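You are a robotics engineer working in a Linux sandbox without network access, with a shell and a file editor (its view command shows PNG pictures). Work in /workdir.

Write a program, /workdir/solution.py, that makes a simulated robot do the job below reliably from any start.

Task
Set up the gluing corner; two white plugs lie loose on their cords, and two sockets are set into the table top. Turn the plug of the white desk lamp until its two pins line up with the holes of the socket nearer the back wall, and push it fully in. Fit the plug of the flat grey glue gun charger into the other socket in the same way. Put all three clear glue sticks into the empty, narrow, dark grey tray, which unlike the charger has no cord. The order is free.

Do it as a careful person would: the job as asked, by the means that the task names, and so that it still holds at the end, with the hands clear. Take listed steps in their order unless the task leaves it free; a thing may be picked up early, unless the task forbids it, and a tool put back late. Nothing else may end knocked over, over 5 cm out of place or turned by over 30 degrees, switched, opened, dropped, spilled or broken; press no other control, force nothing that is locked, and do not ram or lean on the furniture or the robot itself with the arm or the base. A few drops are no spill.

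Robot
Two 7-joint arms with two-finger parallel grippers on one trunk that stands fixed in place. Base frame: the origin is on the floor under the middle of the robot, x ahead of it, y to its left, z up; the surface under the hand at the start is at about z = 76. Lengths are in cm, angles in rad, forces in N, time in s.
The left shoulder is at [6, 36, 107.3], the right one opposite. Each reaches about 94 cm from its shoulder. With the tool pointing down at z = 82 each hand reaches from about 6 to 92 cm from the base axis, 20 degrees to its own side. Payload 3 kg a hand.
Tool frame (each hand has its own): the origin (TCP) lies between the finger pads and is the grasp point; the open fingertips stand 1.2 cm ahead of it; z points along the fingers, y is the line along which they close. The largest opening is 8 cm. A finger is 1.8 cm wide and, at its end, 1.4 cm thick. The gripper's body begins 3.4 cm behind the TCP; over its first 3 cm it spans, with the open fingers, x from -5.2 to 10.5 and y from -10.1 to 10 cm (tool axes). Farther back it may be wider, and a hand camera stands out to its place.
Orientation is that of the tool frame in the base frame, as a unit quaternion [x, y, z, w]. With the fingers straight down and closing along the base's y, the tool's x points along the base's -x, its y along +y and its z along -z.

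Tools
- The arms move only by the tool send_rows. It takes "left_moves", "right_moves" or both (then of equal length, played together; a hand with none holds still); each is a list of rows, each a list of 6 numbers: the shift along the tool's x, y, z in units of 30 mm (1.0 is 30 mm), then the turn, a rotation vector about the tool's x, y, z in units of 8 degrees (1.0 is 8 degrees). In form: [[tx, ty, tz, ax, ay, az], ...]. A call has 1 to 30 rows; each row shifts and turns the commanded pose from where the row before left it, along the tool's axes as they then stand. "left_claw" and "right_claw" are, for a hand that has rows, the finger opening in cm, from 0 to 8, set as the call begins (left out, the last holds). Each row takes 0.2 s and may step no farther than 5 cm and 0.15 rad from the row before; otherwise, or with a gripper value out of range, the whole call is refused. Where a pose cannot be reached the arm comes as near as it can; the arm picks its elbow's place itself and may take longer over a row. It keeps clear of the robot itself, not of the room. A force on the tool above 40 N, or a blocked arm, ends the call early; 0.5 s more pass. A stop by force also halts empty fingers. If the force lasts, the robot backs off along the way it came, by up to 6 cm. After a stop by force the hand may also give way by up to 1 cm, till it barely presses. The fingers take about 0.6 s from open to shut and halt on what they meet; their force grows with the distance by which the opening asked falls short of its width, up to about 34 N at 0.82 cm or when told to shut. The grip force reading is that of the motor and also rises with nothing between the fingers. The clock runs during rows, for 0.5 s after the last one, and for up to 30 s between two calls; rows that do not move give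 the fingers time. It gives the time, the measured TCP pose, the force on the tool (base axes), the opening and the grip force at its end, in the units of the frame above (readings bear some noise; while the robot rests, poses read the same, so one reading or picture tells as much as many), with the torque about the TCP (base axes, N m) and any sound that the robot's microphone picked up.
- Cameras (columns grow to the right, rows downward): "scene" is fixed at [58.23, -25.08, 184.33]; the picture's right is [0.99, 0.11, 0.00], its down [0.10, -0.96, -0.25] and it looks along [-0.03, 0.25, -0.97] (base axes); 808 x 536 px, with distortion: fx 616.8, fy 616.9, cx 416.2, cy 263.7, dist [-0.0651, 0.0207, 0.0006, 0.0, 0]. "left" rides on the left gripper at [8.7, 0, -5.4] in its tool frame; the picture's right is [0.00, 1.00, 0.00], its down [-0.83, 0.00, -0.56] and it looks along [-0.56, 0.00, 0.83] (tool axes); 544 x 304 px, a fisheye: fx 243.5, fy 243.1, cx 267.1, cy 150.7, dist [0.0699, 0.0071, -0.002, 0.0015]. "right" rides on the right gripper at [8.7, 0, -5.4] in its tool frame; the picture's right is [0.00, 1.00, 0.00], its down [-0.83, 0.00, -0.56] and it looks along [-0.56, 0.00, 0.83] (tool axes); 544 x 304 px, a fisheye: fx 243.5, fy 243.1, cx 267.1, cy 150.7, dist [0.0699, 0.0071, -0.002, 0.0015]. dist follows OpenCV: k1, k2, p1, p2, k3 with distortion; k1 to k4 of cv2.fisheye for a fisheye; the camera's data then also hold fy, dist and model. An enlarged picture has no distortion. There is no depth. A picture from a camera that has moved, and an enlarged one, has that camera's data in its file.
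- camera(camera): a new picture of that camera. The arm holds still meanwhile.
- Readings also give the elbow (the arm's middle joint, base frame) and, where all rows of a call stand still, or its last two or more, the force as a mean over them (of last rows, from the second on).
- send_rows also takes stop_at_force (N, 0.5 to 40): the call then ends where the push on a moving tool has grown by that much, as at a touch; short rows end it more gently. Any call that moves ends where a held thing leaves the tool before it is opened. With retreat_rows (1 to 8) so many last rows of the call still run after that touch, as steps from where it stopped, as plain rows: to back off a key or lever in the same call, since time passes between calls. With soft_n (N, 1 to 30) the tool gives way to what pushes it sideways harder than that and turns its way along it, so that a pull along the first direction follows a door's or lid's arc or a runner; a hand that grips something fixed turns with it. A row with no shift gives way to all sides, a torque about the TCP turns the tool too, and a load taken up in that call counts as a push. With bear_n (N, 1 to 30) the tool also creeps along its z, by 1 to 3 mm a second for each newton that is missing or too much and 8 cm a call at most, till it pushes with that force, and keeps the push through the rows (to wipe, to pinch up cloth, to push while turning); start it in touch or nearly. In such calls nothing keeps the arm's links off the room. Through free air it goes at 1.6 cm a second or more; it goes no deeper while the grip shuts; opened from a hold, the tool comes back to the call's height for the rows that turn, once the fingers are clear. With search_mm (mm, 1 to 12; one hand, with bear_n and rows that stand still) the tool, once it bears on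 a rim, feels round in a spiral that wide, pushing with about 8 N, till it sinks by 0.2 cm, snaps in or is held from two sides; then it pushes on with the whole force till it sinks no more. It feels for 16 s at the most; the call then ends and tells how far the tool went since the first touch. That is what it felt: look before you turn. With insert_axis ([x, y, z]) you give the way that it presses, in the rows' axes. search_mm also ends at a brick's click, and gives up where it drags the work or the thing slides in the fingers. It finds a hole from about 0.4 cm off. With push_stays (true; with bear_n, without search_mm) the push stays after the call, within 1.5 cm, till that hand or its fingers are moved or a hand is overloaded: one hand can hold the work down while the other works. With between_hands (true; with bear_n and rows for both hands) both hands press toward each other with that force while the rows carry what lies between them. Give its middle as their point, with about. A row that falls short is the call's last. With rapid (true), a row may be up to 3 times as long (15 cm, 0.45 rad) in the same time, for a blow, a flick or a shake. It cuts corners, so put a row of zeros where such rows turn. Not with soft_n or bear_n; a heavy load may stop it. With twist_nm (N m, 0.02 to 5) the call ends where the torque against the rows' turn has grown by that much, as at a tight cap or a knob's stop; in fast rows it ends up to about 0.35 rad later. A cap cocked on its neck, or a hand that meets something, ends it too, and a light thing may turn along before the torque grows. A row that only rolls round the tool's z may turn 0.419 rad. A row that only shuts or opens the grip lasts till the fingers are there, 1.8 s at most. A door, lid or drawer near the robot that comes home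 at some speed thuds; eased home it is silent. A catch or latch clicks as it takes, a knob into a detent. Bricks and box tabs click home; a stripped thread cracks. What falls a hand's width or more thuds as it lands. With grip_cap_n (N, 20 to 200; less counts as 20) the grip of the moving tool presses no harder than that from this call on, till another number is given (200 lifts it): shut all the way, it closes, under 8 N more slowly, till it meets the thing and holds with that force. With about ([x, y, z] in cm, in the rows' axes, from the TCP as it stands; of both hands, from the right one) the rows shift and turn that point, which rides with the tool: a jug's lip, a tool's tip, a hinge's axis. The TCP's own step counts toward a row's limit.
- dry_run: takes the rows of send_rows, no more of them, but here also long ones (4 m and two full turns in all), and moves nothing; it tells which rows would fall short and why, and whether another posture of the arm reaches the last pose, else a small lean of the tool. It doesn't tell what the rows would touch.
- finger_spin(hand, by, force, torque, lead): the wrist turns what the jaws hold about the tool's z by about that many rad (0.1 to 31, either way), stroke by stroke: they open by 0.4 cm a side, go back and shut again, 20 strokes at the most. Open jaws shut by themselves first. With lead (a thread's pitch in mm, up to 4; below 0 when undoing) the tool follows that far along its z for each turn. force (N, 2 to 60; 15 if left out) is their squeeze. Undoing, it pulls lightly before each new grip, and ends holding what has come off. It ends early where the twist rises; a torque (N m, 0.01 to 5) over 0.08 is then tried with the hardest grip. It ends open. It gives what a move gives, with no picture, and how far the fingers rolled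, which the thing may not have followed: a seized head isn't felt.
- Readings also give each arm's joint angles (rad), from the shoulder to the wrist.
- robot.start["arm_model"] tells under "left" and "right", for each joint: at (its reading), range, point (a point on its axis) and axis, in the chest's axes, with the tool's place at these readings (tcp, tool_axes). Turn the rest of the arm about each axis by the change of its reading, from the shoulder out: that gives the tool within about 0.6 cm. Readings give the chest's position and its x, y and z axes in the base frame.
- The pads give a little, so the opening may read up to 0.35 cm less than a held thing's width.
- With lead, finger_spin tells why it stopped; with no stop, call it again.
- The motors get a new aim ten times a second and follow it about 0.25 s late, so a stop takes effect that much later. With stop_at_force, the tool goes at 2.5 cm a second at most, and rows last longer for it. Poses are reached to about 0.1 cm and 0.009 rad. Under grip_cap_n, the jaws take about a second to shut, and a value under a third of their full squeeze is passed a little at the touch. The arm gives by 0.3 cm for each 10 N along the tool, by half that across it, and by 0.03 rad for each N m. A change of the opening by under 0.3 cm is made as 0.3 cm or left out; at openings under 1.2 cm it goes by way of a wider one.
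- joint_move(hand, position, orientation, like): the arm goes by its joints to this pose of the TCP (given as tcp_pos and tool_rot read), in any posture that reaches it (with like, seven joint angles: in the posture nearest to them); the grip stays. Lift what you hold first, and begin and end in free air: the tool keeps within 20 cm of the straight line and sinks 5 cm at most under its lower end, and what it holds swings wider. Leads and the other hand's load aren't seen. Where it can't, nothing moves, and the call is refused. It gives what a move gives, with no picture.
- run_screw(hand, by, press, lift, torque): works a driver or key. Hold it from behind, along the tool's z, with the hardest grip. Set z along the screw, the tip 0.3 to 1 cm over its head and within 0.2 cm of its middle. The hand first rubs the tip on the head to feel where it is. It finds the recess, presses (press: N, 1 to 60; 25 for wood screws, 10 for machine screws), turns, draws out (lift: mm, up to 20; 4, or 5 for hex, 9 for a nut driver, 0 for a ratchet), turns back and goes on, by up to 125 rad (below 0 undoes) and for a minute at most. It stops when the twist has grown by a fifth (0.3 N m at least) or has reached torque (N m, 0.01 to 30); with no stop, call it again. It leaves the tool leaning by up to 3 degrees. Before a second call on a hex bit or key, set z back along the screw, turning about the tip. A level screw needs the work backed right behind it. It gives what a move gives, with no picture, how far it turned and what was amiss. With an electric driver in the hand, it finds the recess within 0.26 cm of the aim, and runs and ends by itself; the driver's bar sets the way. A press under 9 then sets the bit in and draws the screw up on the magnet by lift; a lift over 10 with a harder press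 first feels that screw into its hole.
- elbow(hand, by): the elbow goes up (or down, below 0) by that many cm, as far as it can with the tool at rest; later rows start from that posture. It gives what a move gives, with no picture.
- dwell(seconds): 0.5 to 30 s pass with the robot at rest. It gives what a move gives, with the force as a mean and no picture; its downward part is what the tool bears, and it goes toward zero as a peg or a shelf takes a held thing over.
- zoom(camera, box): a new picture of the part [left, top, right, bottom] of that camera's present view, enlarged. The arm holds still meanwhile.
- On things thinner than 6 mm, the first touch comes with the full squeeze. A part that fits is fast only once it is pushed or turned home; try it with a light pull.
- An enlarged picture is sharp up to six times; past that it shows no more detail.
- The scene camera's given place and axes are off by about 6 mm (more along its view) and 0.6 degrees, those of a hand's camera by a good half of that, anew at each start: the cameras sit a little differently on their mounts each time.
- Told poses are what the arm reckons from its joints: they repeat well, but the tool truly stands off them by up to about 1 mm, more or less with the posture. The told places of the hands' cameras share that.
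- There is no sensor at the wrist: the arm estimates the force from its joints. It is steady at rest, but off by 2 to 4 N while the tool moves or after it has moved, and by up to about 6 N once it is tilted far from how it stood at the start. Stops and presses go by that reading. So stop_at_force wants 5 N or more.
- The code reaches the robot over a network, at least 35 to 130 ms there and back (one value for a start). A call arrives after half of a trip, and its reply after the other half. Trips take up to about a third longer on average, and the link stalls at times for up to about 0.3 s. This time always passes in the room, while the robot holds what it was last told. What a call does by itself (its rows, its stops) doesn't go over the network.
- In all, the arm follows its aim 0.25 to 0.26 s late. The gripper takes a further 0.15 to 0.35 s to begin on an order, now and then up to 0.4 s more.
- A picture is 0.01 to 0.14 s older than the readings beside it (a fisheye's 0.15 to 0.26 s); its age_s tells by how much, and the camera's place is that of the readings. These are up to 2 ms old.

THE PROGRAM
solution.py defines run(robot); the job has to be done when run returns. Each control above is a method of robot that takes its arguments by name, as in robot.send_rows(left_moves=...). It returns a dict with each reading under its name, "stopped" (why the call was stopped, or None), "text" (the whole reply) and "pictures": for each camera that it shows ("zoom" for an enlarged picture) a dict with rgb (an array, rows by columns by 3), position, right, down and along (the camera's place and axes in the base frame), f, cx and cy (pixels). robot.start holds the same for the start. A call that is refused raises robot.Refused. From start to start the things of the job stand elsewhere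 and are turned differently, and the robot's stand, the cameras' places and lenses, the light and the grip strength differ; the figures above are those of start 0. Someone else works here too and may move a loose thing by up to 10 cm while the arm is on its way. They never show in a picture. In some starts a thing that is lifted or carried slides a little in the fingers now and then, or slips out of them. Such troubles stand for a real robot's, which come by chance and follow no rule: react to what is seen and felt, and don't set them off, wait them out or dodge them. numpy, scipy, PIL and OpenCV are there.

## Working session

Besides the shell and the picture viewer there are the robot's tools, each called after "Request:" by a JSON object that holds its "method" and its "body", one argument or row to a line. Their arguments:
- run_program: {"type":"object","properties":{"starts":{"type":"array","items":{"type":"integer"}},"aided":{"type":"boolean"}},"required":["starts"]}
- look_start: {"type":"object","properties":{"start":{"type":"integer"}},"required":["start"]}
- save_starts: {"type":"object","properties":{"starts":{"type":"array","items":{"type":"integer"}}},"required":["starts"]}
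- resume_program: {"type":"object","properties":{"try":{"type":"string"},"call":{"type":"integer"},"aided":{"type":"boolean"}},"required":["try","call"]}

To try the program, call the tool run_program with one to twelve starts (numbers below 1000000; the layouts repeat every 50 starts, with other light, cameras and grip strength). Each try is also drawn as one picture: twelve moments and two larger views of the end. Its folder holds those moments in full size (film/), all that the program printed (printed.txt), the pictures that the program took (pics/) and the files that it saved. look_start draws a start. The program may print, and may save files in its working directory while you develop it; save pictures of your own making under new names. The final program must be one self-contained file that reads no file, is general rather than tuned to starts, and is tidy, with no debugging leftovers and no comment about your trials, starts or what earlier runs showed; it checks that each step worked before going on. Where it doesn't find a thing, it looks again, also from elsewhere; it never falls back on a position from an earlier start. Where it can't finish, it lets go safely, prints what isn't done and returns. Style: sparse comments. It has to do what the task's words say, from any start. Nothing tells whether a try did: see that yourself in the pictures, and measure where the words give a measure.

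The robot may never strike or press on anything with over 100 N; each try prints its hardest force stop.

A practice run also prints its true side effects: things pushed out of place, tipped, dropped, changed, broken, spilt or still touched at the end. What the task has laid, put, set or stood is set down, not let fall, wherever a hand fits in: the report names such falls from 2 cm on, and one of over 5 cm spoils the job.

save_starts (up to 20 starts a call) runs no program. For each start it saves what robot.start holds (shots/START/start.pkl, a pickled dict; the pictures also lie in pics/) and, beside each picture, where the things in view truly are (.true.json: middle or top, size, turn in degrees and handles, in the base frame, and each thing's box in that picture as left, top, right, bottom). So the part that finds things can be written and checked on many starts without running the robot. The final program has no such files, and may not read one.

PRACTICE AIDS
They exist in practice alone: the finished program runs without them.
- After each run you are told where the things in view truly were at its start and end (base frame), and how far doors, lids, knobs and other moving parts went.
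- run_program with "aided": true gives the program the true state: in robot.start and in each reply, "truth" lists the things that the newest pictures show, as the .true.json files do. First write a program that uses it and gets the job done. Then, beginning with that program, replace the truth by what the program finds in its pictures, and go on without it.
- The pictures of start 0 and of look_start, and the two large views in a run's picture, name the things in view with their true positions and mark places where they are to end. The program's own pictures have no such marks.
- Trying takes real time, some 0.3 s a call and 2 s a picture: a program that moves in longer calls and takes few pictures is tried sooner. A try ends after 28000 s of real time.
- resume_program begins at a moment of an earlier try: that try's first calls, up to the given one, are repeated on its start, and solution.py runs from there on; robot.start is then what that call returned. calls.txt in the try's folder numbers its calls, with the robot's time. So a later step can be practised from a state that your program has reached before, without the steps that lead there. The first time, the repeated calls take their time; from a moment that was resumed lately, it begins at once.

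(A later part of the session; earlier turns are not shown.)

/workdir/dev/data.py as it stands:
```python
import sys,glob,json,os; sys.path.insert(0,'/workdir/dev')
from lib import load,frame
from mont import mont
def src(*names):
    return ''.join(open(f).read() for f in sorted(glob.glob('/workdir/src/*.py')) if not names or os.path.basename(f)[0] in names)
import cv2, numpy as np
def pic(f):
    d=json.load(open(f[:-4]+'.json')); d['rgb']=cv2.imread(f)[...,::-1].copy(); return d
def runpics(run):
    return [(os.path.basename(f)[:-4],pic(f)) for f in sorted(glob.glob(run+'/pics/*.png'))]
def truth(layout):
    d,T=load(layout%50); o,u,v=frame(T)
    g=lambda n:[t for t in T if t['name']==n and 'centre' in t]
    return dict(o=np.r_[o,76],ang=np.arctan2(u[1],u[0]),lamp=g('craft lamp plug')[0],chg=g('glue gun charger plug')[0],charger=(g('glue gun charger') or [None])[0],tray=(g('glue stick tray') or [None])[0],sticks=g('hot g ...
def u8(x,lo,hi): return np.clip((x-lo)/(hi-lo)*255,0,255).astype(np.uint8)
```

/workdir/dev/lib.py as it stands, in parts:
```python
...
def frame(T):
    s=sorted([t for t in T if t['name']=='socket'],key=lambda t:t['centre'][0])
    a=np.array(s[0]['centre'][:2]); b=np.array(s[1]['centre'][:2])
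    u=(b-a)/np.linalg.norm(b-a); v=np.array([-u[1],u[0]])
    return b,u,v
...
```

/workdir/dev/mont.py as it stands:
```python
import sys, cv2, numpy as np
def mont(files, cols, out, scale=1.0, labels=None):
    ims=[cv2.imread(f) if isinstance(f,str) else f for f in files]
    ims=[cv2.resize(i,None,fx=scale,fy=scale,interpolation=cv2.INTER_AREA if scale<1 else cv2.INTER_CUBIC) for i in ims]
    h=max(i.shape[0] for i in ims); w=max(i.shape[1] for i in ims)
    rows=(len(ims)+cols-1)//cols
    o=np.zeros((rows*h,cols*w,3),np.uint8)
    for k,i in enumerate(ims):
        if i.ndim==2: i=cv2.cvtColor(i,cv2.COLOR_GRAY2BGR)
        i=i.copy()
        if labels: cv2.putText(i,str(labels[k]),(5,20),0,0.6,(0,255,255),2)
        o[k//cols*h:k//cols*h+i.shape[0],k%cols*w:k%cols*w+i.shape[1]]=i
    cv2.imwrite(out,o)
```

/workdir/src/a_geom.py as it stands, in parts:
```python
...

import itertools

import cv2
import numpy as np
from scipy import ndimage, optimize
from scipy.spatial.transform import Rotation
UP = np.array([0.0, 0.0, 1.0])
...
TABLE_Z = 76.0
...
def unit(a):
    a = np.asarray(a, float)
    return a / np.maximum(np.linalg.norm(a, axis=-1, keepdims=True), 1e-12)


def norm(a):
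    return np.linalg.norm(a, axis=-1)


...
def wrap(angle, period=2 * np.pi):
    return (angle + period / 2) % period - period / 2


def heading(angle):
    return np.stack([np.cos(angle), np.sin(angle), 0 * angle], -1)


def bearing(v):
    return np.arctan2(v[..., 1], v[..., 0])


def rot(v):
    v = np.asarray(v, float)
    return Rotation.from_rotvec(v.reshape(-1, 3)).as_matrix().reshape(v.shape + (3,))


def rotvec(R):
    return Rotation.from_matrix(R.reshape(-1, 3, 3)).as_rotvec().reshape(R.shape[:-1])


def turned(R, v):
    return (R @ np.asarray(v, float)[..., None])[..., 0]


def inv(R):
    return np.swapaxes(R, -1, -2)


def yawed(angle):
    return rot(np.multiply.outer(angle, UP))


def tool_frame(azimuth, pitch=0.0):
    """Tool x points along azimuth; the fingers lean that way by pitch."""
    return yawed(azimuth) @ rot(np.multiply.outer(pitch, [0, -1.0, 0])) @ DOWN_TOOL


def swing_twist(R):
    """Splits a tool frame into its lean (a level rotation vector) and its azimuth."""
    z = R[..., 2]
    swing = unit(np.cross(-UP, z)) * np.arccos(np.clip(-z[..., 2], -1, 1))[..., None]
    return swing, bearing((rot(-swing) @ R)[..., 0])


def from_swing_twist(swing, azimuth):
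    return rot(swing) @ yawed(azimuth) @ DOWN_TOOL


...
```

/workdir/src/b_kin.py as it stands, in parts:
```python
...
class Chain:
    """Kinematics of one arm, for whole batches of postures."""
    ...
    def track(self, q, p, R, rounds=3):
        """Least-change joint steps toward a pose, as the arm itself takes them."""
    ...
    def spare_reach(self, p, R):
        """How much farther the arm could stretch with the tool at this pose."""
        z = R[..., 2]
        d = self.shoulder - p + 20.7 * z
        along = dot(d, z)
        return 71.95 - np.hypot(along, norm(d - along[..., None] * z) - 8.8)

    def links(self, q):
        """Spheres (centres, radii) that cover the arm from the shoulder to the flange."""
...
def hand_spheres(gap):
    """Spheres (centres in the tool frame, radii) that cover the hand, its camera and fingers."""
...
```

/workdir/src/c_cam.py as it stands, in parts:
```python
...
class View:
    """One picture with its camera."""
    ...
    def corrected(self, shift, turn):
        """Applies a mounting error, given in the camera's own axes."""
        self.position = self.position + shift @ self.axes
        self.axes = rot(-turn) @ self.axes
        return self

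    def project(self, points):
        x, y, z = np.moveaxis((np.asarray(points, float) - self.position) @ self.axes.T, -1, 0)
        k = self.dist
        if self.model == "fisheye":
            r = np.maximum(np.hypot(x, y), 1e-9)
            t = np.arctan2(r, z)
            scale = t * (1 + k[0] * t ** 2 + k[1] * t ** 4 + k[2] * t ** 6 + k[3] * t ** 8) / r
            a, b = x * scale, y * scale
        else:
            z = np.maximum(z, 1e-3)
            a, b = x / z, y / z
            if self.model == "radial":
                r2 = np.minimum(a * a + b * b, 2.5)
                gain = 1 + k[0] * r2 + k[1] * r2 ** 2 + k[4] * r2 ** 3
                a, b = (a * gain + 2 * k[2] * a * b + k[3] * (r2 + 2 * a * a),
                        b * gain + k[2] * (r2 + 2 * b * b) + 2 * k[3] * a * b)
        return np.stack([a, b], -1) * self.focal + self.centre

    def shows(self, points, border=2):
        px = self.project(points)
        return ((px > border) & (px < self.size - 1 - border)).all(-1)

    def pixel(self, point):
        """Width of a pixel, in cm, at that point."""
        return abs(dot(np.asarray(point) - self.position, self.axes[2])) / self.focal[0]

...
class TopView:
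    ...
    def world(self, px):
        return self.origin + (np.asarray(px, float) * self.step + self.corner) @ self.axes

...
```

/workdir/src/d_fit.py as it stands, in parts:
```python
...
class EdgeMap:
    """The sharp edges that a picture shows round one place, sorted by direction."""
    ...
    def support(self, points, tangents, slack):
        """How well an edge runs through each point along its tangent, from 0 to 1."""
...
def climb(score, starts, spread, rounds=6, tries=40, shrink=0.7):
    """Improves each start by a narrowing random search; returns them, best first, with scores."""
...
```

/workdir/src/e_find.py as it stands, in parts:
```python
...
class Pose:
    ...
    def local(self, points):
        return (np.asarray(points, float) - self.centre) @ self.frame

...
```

```bash
cd /workdir && cat > src/g_robot.py <<'E'
# ---------------------------------------------------------------- the robot

class Setback(Exception):
    """A step did not work out; the scene has to be looked at again."""


def waypoint(centre, frame):
    """A tool pose as six numbers: place, lean and azimuth."""
    swing, azimuth = swing_twist(frame)
    return np.concatenate([centre, swing[..., :2], azimuth[..., None]], -1)


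def waypoint_frame(point):
    return from_swing_twist(point[..., 3:] * [1, 1, 0], point[..., 5])


def step_count(a, b, shift, turn):
    return int(np.ceil(max(norm((b - a)[..., :3]).max() / shift, norm((b - a)[..., 3:]).max() / turn)))


class Rig:
    """Passes calls on to the robot and keeps its latest readings."""

    def __init__(self, robot):
        self.robot, self.state = robot, dict(robot.start)
        self.arms = [Arm(self, "right"), Arm(self, "left")]
        self.overhead = Camera(self, "scene")

    def call(self, name, **arguments):
        try:
            reply = getattr(self.robot, name)(**arguments)
        except self.robot.Refused as refusal:
            raise Setback(f"{name} was refused: {refusal}")
        if "clock" in reply:
            self.state = {key: value for key, value in self.state.items() if "mean" not in key}
            self.state.update(reply)
        note_call(name, arguments, reply)  # dbg
        return reply


class Camera:
    """Takes pictures and corrects them for the way the camera really sits."""

    def __init__(self, rig, name):
        self.rig, self.name = rig, name
        self.shift, self.turn = np.zeros(3), np.zeros(3)
        self.wide = View(rig.state["pictures"][name])

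    def present(self):
        return self.wide.corrected(self.shift, self.turn)

    def picture(self):
        self.wide = View(self.rig.call("camera", camera=self.name)["pictures"][self.name])
        return self.present()

    def enlarge(self, low, high):
        size = self.wide.size
        extent = np.minimum(high - low, size)
        low = np.clip(low, 0, size - extent)
        box = [int(value) for value in (*low, *(low + extent))]
        reply = self.rig.call("zoom", camera=self.name, box=box)
        return View(reply["pictures"]["zoom"]).corrected(self.shift, self.turn)

    def zoom(self, point, radius):
        view = self.present()
        middle = view.project(point)
        if not view.shows(point, -20):
            raise Setback(f"the {self.name} camera does not see the place")
        half = max(radius / norm(point - view.position) * view.focal[0] * 1.1, 45)
        half = half * np.array([1.5 if self.name == "scene" else 1, 1])
        return self.enlarge(middle - half, middle + half)

    def tiles(self, points, detail):
        """A plain picture, and enlarged ones that cover these points with pixels of about that size."""
        view = self.picture()
        px = view.project(points[view.shows(points, 0)])
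        if not len(px):
            return [view]
        side = min(1, detail / view.pixel(points.mean(0))) * view.size
        low, high = px.min(0) - 4, px.max(0) + 4
        counts = np.ceil((high - low) / side).astype(int)
        side = (high - low) / counts
        corners = [low + side * at for at in np.ndindex(*counts)]
        return [view] + [self.enlarge(corner - 5, corner + side + 5) for corner in corners
                         if ((px > corner) & (px < corner + side)).all(1).any()]


class HandCamera(Camera):
    def __init__(self, arm):
        super().__init__(arm.rig, arm.name)
        self.arm, self.calibrated = arm, False
        self.place, self.axes = arm.pose.local(self.wide.position), self.wide.axes @ arm.pose.frame

    def present(self):
        tool = self.arm.pose
        self.wide.position, self.wide.axes = tool.world(self.place), self.axes @ tool.frame.T
        return super().present()

    def calibrate(self):
        """Finds the camera's mounting error from the edges of the finger pads."""
        if self.calibrated:
            return
        tool, gap = self.arm.pose, self.arm.gap
        view = self.zoom(tool.centre, gap / 2 + 1.8)
        edge_map = EdgeMap(view, tool.centre, gap / 2 + 2.3)
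        ends = np.concatenate([(PAD_EDGES + [0, gap / 2, 0]) * [1, side, 1] for side in (-1, 1)])
        share = np.linspace(0.1, 0.9, 6)[:, None, None]
        points = tool.world(ends[:, 0] + share * (ends[:, 1] - ends[:, 0])).reshape(-1, 3)
        tangents = np.tile(unit(ends[:, 1] - ends[:, 0]) @ tool.frame.T, (6, 1))

        def score(x, slack):
            shift, turn = x[:, None, :3] @ view.axes, rot(x[:, 3:] @ view.axes)
            seen_at = (points - view.position - shift) @ turn + view.position
            doubt = norm(x[:, :3] / 0.35) ** 2 + norm(x[:, 3:] / 0.005) ** 2
            return edge_map.support(seen_at, tangents, slack).mean(1) - 0.002 * doubt

        x = np.zeros((5, 6))
        for slack, spread in ((0.2, 0.3), (0.08, 0.1), (0, 0.04)):
            x, values = climb(lambda x: score(x, slack), x, [spread] * 3 + [0.003] * 3, 9, 100)
        note("calibrate", self.name, x[0, :3], np.degrees(x[0, 3:]), values[0])  # dbg
        if values[0] > 0.4:
            self.shift, self.turn, self.calibrated = x[0, :3], x[0, 3:], True


class Arm:
    def __init__(self, rig, name):
        self.rig, self.name = rig, name
        self.side = 1 if name == "left" else -1
        self.chain = Chain(rig.state["arm_model"][name], np.array(rig.state["chest position"]))
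        self.camera = HandCamera(self)

    def reading(self, key):
        return np.array(self.rig.state[f"{self.name}_{key}"], float)

    @property
    def pose(self):
        return Pose(self.reading("tcp_pos"), Rotation.from_quat(self.reading("tool_rot")).as_matrix())

    @property
    def point(self):
        return waypoint(self.pose.centre, self.pose.frame)

    @property
    def joints(self):
        return self.reading("joint angles")

    @property
    def gap(self):
        return float(self.reading("finger_gap"))

    @property
    def force(self):
        return self.reading("mean force" if f"{self.name}_mean force" in self.rig.state else "ft_force")

    def send(self, rows, claw=None, **options):
        options[f"{self.name}_moves"] = np.asarray(rows, float).tolist()
        if claw is not None:
            options[f"{self.name}_claw"] = float(claw)
        return self.rig.call("send_rows", **options)

    def grip(self, claw):
        self.send(np.zeros((1, 6)), claw)

    def follow(self, path, claw=None, pace=1.0, **options):
        """Moves through waypoints, the first of which is the present pose; True if nothing stopped it."""
        points = [path[0]]
        for a, b in zip(path[:-1], path[1:]):
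            if norm(b - a) > 1e-4:
                points += list(np.linspace(a, b, step_count(a, b, 4 * pace, 0.13 * pace) + 1)[1:])
        points = np.array(points + points[-1:] * (len(points) == 1))
        frames = waypoint_frame(points)
        rows = np.concatenate([turned(inv(frames[:-1]), np.diff(points[:, :3], axis=0)) / 3,
                               np.degrees(rotvec(inv(frames[:-1]) @ frames[1:])) / 8], 1)
        for first in range(0, len(rows), 30):
            if self.send(rows[first:first + 30], claw, **options)["stopped"]:
                return False
        return True

    def go(self, centre, frame=None, claw=None, pace=1.0, **options):
        """A short, straight move."""
        start = self.point
        goal = waypoint(np.asarray(centre, float), self.pose.frame if frame is None else frame)
        goal[5] = start[5] + wrap(goal[5] - start[5])
        return self.follow([start, goal], claw, pace, **options)

    def nudge(self, shift, **options):
        """Shifts the commanded pose, which under load is not the measured one, and rests there."""
        count = int(norm(shift) / 0.3) + 1
        row = np.r_[shift @ self.pose.frame / 3 / count, 0, 0, 0]
        return self.send([row] * count + [np.zeros(6)] * 2, **options)


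E
cat > src/h_plan.py <<'E'
# ---------------------------------------------------------------- planning

class Block:
    """An upright box, its upright edges rounded, that the arms keep clear of."""

    def __init__(self, pose, low, high, rounding=0.0):
        self.pose = Pose(pose.world(np.add(low, high) / 2), pose.frame)
        self.half, self.rounding = np.subtract(high, low) / 2, rounding

    def distance(self, points):
        x, y, z = np.moveaxis(np.abs(self.pose.local(points)) - self.half, -1, 0)
        x, y = x + self.rounding, y + self.rounding
        flat = np.hypot(np.maximum(x, 0), np.maximum(y, 0)) + np.minimum(np.maximum(x, y), 0) - self.rounding
        return np.hypot(np.maximum(flat, 0), np.maximum(z, 0)) + np.minimum(np.maximum(flat, z), 0)


def clearance(blocks, centres, radii):
    """The least gap between each set of spheres and the table or a block."""
    gaps = centres[..., 2] - TABLE_Z
    for block in blocks:
        gaps = np.minimum(gaps, block.distance(centres))
    return gaps - radii


def hand_cost(blocks, centres, frames, gap, load=None):
    """Grows as the hand comes near something, and is huge where it would touch."""
    balls, radii, body = hand_spheres(gap)
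    if load is not None:
        balls = np.concatenate([np.broadcast_to(balls, (len(load), *balls.shape)), load[..., :3]], 1)
        radii = np.concatenate([radii, load[0, :, 3]])
    gaps = clearance(blocks, balls @ inv(frames) + centres[:, None], radii)
    return crowding(gaps[:, :body].min(1), 1.5) + crowding(gaps[:, body:].min(1), 0.4)


def crowding(gap, wanted):
    return 2 * np.maximum(1 - gap / wanted, 0) ** 2 + (gap < 0) * (BLOCKED - 20 * gap)


BLOCKED = 50.0


def play(chain, joints, paths, blocks, gap, load=None):
    """Runs paths through the arm model; returns their costs and the postures they end in."""
    effort, risk, miss = np.zeros((3, len(paths)))
    for leg, (a, b) in enumerate(zip(paths.swapaxes(0, 1)[:-1], paths.swapaxes(0, 1)[1:])):
        for point in np.linspace(a, b, step_count(a, b, 4.0, 0.22) + 1)[1:]:
            frames, before = waypoint_frame(point), joints
            joints, error = chain.track(joints, point[:, :3], frames)
            effort += np.abs(joints - before) @ [1, 1, 1, 1, 0.6, 0.6, 0.4]
            miss = np.maximum(miss, error)
            if leg:
                cost = hand_cost(blocks, point[:, :3], frames, gap, load if leg < paths.shape[1] - 2 else None)
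                risk = np.maximum(risk, cost + crowding(clearance(blocks, *chain.links(joints)).min(1), 2.5))
    limit = np.minimum(joints - chain.low, chain.high - joints).min(1)
    return 0.1 * effort + risk + 6 * np.maximum(0.25 - limit, 0) + (miss > 0.4) * (BLOCKED + miss), joints


def routes(chain, joints, starts, goals, heights, blocks, gap, load=None):
    """The best way from each start to its goal: up, across and down. Returns costs, postures, paths."""
    options, extra = [], []
    turn = wrap(goals[:, 5] - starts[:, 5])
    for long_way, (rank, height), inward in itertools.product((0, 1), enumerate(heights), (0, 1)):
        end = goals.copy()
        end[:, 5] = starts[:, 5] + turn - long_way * 2 * np.pi * np.sign(turn)
        up, over = starts.copy(), end.copy()
        up[:, 2] = np.maximum(starts[:, 2], height)
        over[:, 2] = np.maximum(end[:, 2], height)
        via = (up + over) / 2
        if inward:
            out = via[:, :2] - chain.shoulder[:2]
            via[:, :2] = chain.shoulder[:2] + unit(out) * np.clip(norm(out) - 6, 45, 62 if load is None else 90)[:, None]
            via[:, 5] = over[:, 5] if load is None else via[:, 5]
        options.append(np.stack([starts, up, via, over, end], 1))
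        extra.append(0.3 * rank + 0.3 * inward + (load is not None) * 0.25 * (end[:, 5] - starts[:, 5]) ** 2)
    paths, costs = np.concatenate(options), np.concatenate(extra)
    owner = np.tile(np.arange(len(starts)), len(options))
    ends = joints[owner]
    wrist = ends[:, 6] - (paths[:, -1, 5] - paths[:, 0, 5]) + wrap(
        bearing(paths[:, -1, :3] - chain.shoulder) - bearing(paths[:, 0, :3] - chain.shoulder))
    likely = (wrist > chain.low[6] - 1.0) & (wrist < chain.high[6] + 1.0)
    costs[~likely] = np.inf
    played, ends[likely] = play(chain, ends[likely], paths[likely], blocks, gap,
                                None if load is None else load[owner[likely]])
    costs[likely] += played
    best = costs.reshape(len(options), -1).argmin(0) * len(starts) + np.arange(len(starts))
    return costs[best], ends[best], paths[best]


class Choices:
    """A set of poses, each with a cost."""

    def __init__(self, rows):
        self.centres, self.frames, self.costs = (np.array(column, float) for column in zip(*rows))

    def __getitem__(self, k):
        return Pose(self.centres[k], self.frames[k], self.costs[k])


class Handling:
    """How a kind of thing is held: grasps in its own frame, finger openings and covering spheres."""

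    def __init__(self, grasps, opening, release, spheres, lifts):
        self.grasps, self.opening, self.release = Choices(grasps), opening, release
        self.spheres, self.lifts = np.array(spheres, float), lifts

    def load(self, centres, frames):
        """The covering spheres in the tool frames of these grasps."""
        balls = (self.spheres[:, :3] - centres[:, None]) @ frames
        return np.concatenate([balls, np.broadcast_to(self.spheres[:, 3:], (*balls.shape[:2], 1))], -1)


def tip_depth(pitch):
    """How far the fingertips reach below the TCP when the tool leans."""
    return 1.2 * np.cos(pitch) + 0.9 * abs(np.sin(pitch))


def pinches(axis, pitches, offsets, tips, offset_cost):
    """Grasps along a level axis of a thing, with the fingertips at a given height."""
    return [(heading(axis) * offset + UP * (tips + tip_depth(pitch)), tool_frame(axis + flip, pitch),
             1.5 * pitch ** 2 + offset_cost * offset ** 2)
            for flip in (0, np.pi) for pitch in np.radians(pitches) for offset in offsets]


PLUG = Handling(pinches(np.pi / 2, (-20, -10, 0, 10, 18, 25, 32, 39, 45, 50), (-1.1, -0.6, 0, 0.6, 1.1), -0.95, 1.0),
                5.4, 4.8, [(0, 0, 0, 2.4), (0, 0, -2.2, 1.0), (0, -3, 0, 0.8)], (82.5, 85.5))
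STICK = Handling(pinches(0.0, (-15, 0, 15, 30, 42), (-3.5, -2, 0, 2, 3.5), -0.22, 0.15),
                 2.6, 1.4, [(x, 0, 0, 0.4) for x in (-4.7, -2.3, 2.3, 4.7)], (84.0, 92.0))
CHARGER = Handling(pinches(0.0, (-15, 0, 15, 30, 42), (-3.5, -2, 0, 2, 3.5), -0.5, 0.1),
                   8.0, 7.8, [(x, y, 0, 1.0) for x in (-5, 0, 5) for y in (-2.4, 2.4)], (80.5, 83.5))
CORD = Handling(pinches(0.0, (0, 15, 30, 42, 50), (0,), -0.2, 0.0),
                3.0, 2.5, [(0, 0, 0, 0.3)], (78.5, 81.0))
HOVER = 7.0


def standing_cost(arm, blocks, centres, frames, gap):
    spare = arm.chain.spare_reach(centres, frames)
    costs = np.full(len(centres), np.inf)
    near = (spare > 0.1) & (frames[:, 2, 2] < -0.5)
    costs[near] = (hand_cost(blocks, centres[near], frames[near], gap)
                   + 2.5 * np.maximum(1 - spare[near] / 4, 0) ** 2)
    return costs


def pairings(arm, blocks, handling, thing, goals):
    """Cost of taking a thing with each grasp and leaving it at each goal, the way there aside."""
    grasps = handling.grasps
    picks = thing.world(grasps.centres), thing.frame @ grasps.frames
    costs = grasps.costs + standing_cost(arm, blocks, *picks, handling.opening)
    places = (goals.centres + turned(goals.frames, grasps.centres[:, None]), goals.frames @ grasps.frames[:, None])
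    costs = costs[:, None] + goals.costs
    open_ = costs < BLOCKED
    costs[open_] += standing_cost(arm, blocks, places[0][open_], places[1][open_], handling.release)
    turn = wrap(bearing(goals.frames[:, :, 0]) - bearing(thing.frame[:, 0]))
    return costs, 0.25 * turn ** 2, waypoint(*picks), waypoint(*places)


Plan = collections.namedtuple("Plan", "cost arm grasp goal")


def plan_move(arms, blocks, handling, thing, goals):
    """The best arm, grasp and goal for moving a thing, or None."""
    best = Plan(BLOCKED, None, None, None)
    for arm in arms:
        costs, turning, picks, places = pairings(arm, blocks, handling, thing, goals)
        order = np.argsort(costs + turning, axis=None)
        for first in range(0, 160, 32):
            g, k = np.unravel_index(order[first:first + 32], costs.shape)
            hopeful = costs[g, k] + turning[k] + 0.5 < best.cost
            if not hopeful.any():
                break
            g, k = g[hopeful], k[hopeful]
            used, which = np.unique(g, return_inverse=True)
            near = norm(picks[used, :3] - arm.pose.centre).min() < HOVER + 4
            coming, joints, _ = routes(arm.chain, np.tile(arm.joints, (len(used), 1)), np.tile(arm.point, (len(used), 1)),
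                                       picks[used], (TABLE_Z + 9 if near else TRANSIT_Z,), blocks, handling.opening)
            total = costs[g, k] + coming[which]
            open_ = total < best.cost
            if not open_.any():
                continue
            g, k = g[open_], k[open_]
            load = handling.load(handling.grasps.centres[g], handling.grasps.frames[g])
            total = total[open_] + routes(arm.chain, joints[which[open_]], picks[g], places[g, k],
                                          handling.lifts, blocks, handling.release, load)[0]
            i = total.argmin()
            if total[i] < best.cost:
                best = Plan(total[i], arm, handling.grasps[g[i]], goals[k[i]])
    return best if best.arm else None


TRANSIT_Z = 93.0


E
python3 - <<'E'
s=open('/workdir/src/c_cam.py').read()
old=s[s.index('        self.position = self.position + shift'):s.index('    def project(')]
s=s.replace(old,'''        view = copy.copy(self)
        view.position, view.axes = self.position + shift @ self.axes, rot(-turn) @ self.axes
        return view

''')
open('/workdir/src/c_cam.py','w').write(s)
s=open('/workdir/src/a_geom.py').read()
s=s.replace('import itertools\n','import collections\nimport copy\nimport itertools\n').replace('from scipy import ndimage, optimize','from scipy import ndimage')
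open('/workdir/src/a_geom.py','w').write(s)
E
cat > dev/t_plan.py <<'E'
import sys; sys.path.insert(0,'/workdir/dev')
from data import *
import time
exec(src('a','b','c','d','e','f','g','h'))
class FR:
    def __init__(s,d): s.start=d
def room(table):
    lamp=Pose(table.world([-3,25,-.9]),table.frame)
    return [Block(table,(8.5,-100,-5),(30,100,100)),Block(table,(-37,-100,-50),(10,-14.5,12)),Block(table,(-8,-50,0),(9,-19,40)),
      Block(lamp,(-8,-8,0),(8,8,3.2),8),Block(lamp,(-2.5,-2.5,0),(2.5,2.5,42),2.5),Block(lamp,(-11,-2,33),(2,32,45)),
      Block(table,(-14,37,0),(8,70,13)),Block(table,(-60,56,0),(-53,73,13))]+[Block(table,(u-4.2,-4.2,-1),(u+4.2,4.2,0)) for u in (0,-19.5)]
for i in map(int,sys.argv[1:]) if len(sys.argv)>1 else range(50):
    T=truth(i); rig=Rig(FR(T['start'])); table=Pose(T['o']+[0,0,.9],yawed(T['ang']))
    P={k:Pose(np.r_[T[k]['centre'][:2],79.05],yawed(np.radians(T[k]['yaw']))) for k in ('lamp','chg')}
    out=[]; t=time.time()
    for k,o,u in (('lamp','chg',0),('chg','lamp',-19.5)):
        B=room(table)+[Block(P[o],-PLUG_HALF-[0,1.3,2],PLUG_HALF)]
        if T['charger']: B.append(Block(Pose(T['charger']['centre'],yawed(np.radians(T['charger']['yaw']))),-CHARGER_HALF,CHARGER_HALF))
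        goals=Choices([(table.world([u,0,1.225]),table.frame@yawed(a),0) for a in (np.pi/2,-np.pi/2)])
        pl=plan_move(rig.arms,B,PLUG,P[k],goals)
        out.append('NONE' if not pl else '%s %.1f pitch %d off %.1f turn %d'%(pl.arm.name[0],pl.cost,np.degrees(np.arcsin(pl.grasp.frame[2,0])),pl.grasp.centre[1],np.degrees(wrap(bearing(pl.goal.frame[:,0])-bearing(P[k].frame[:,0])))))
    print(i,' | '.join(out),'%.0fs'%(time.time()-t))
E
OMP_NUM_THREADS=1 python3 dev/t_plan.py
```

```text
0 r 8.4 pitch 39 off 0.6 turn -109 | r 1.1 pitch 10 off 0.0 turn -73 1s
1 NONE | r 0.9 pitch 10 off 0.0 turn 58 1s
2 NONE | r 1.6 pitch 10 off 0.0 turn -11 0s
3 r 1.0 pitch -10 off -0.6 turn -8 | NONE 0s
4 r 8.0 pitch 39 off 1.1 turn 55 | r 0.8 pitch -10 off 0.0 turn 20 0s
5 r 5.1 pitch 45 off -1.1 turn 13 | r 1.0 pitch -10 off 0.0 turn -76 1s
6 r 3.1 pitch -19 off 0.6 turn -91 | r 0.6 pitch 10 off 0.0 turn 25 1s
7 r 4.3 pitch -19 off 0.6 turn -109 | NONE 0s
8 NONE | r 1.5 pitch 32 off 0.0 turn -82 0s
9 NONE | r 0.6 pitch 10 off 0.0 turn 17 0s
10 r 9.5 pitch 45 off 1.1 turn 58 | r 1.2 pitch 10 off 0.0 turn -78 1s
11 NONE | r 1.6 pitch 25 off 0.0 turn -14 0s
12 r 5.9 pitch 45 off -1.1 turn -36 | r 1.0 pitch 10 off 0.0 turn -70 0s
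13 r 2.0 pitch 39 off 0.0 turn -29 | r 0.8 pitch 10 off 0.0 turn 45 1s
14 r 9.7 pitch 45 off -0.6 turn -64 | r 0.9 pitch -10 off 0.0 turn -68 1s
15 r 1.9 pitch 32 off 0.0 turn 69 | r 0.5 pitch -10 off 0.0 turn -5 1s
16 r 1.5 pitch 32 off 0.0 turn -8 | r 1.1 pitch 10 off 0.0 turn -85 1s
17 r 1.4 pitch 32 off 0.0 turn -11 | r 0.5 pitch 10 off 0.0 turn -18 1s
18 r 1.1 pitch -19 off 0.0 turn 5 | r 1.2 pitch -19 off 0.0 turn 74 1s
19 r 0.9 pitch -10 off 0.0 turn -60 | r 0.7 pitch -10 off 0.0 turn -49 1s
20 NONE | r 0.9 pitch 10 off 0.0 turn 61 0s
21 r 7.7 pitch 32 off 0.6 turn -99 | r 1.1 pitch 10 off 0.0 turn 82 1s
22 r 2.3 pitch -19 off 0.6 turn -58 | r 0.6 pitch 10 off 0.0 turn 22 1s
23 r 1.9 pitch -19 off 0.0 turn -107 | r 0.6 pitch 10 off 0.0 turn 29 1s
24 r 0.8 pitch -10 off 0.0 turn -48 | r 0.7 pitch 10 off 0.0 turn 38 0s
25 NONE | r 0.5 pitch 10 off 0.0 turn 11 0s
26 r 1.8 pitch 32 off 0.0 turn -4 | r 1.0 pitch -10 off 0.0 turn 77 1s
27 r 2.3 pitch 39 off 0.6 turn -22 | r 1.6 pitch 32 off 0.6 turn 35 1s
28 NONE | r 0.6 pitch 10 off 0.0 turn 16 0s
29 NONE | r 0.5 pitch -10 off 0.0 turn -11 0s
30 r 9.9 pitch 45 off -0.6 turn -68 | r 1.0 pitch 18 off 0.0 turn -63 1s
31 r 6.7 pitch 50 off 1.1 turn 32 | r 0.8 pitch 10 off 0.0 turn -54 1s
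32 NONE | r 1.4 pitch 32 off 0.0 turn 32 0s
33 r 8.9 pitch 45 off 0.0 turn -67 | r 0.8 pitch 10 off 0.0 turn -46 1s
34 r 8.1 pitch 39 off 0.6 turn -113 | r 1.9 pitch 18 off -0.6 turn -57 1s
35 NONE | r 0.6 pitch 10 off 0.0 turn -34 0s
36 r 1.3 pitch 32 off 0.0 turn 5 | r 0.7 pitch 10 off 0.0 turn 27 1s
37 r 0.9 pitch -19 off 0.0 turn -22 | NONE 0s
38 NONE | r 0.9 pitch -19 off 0.0 turn -45 0s
39 r 1.7 pitch 39 off 0.0 turn 30 | r 0.7 pitch -19 off 0.0 turn -9 0s
40 r 4.4 pitch 45 off -0.6 turn 39 | r 0.8 pitch 10 off 0.0 turn 53 0s
41 r 0.5 pitch -10 off 0.0 turn -3 | r 1.3 pitch 18 off 0.0 turn 87 1s
42 r 3.1 pitch 45 off 0.6 turn 9 | r 0.7 pitch -10 off 0.0 turn -50 1s
43 r 11.3 pitch 39 off -1.1 turn -95 | r 3.6 pitch 10 off 0.0 turn 68 0s
44 NONE | r 1.0 pitch 10 off 0.0 turn 78 0s
45 NONE | r 0.6 pitch 10 off 0.0 turn 19 0s
46 r 11.3 pitch 45 off 1.1 turn -75 | r 0.7 pitch -10 off 0.0 turn 32 1s
47 r 3.1 pitch -19 off -0.6 turn -80 | r 0.8 pitch 10 off 0.0 turn 54 1s
48 NONE | r 0.8 pitch 10 off 0.0 turn 42 0s
49 NONE | r 1.1 pitch -10 off 0.0 turn -81 0s
```

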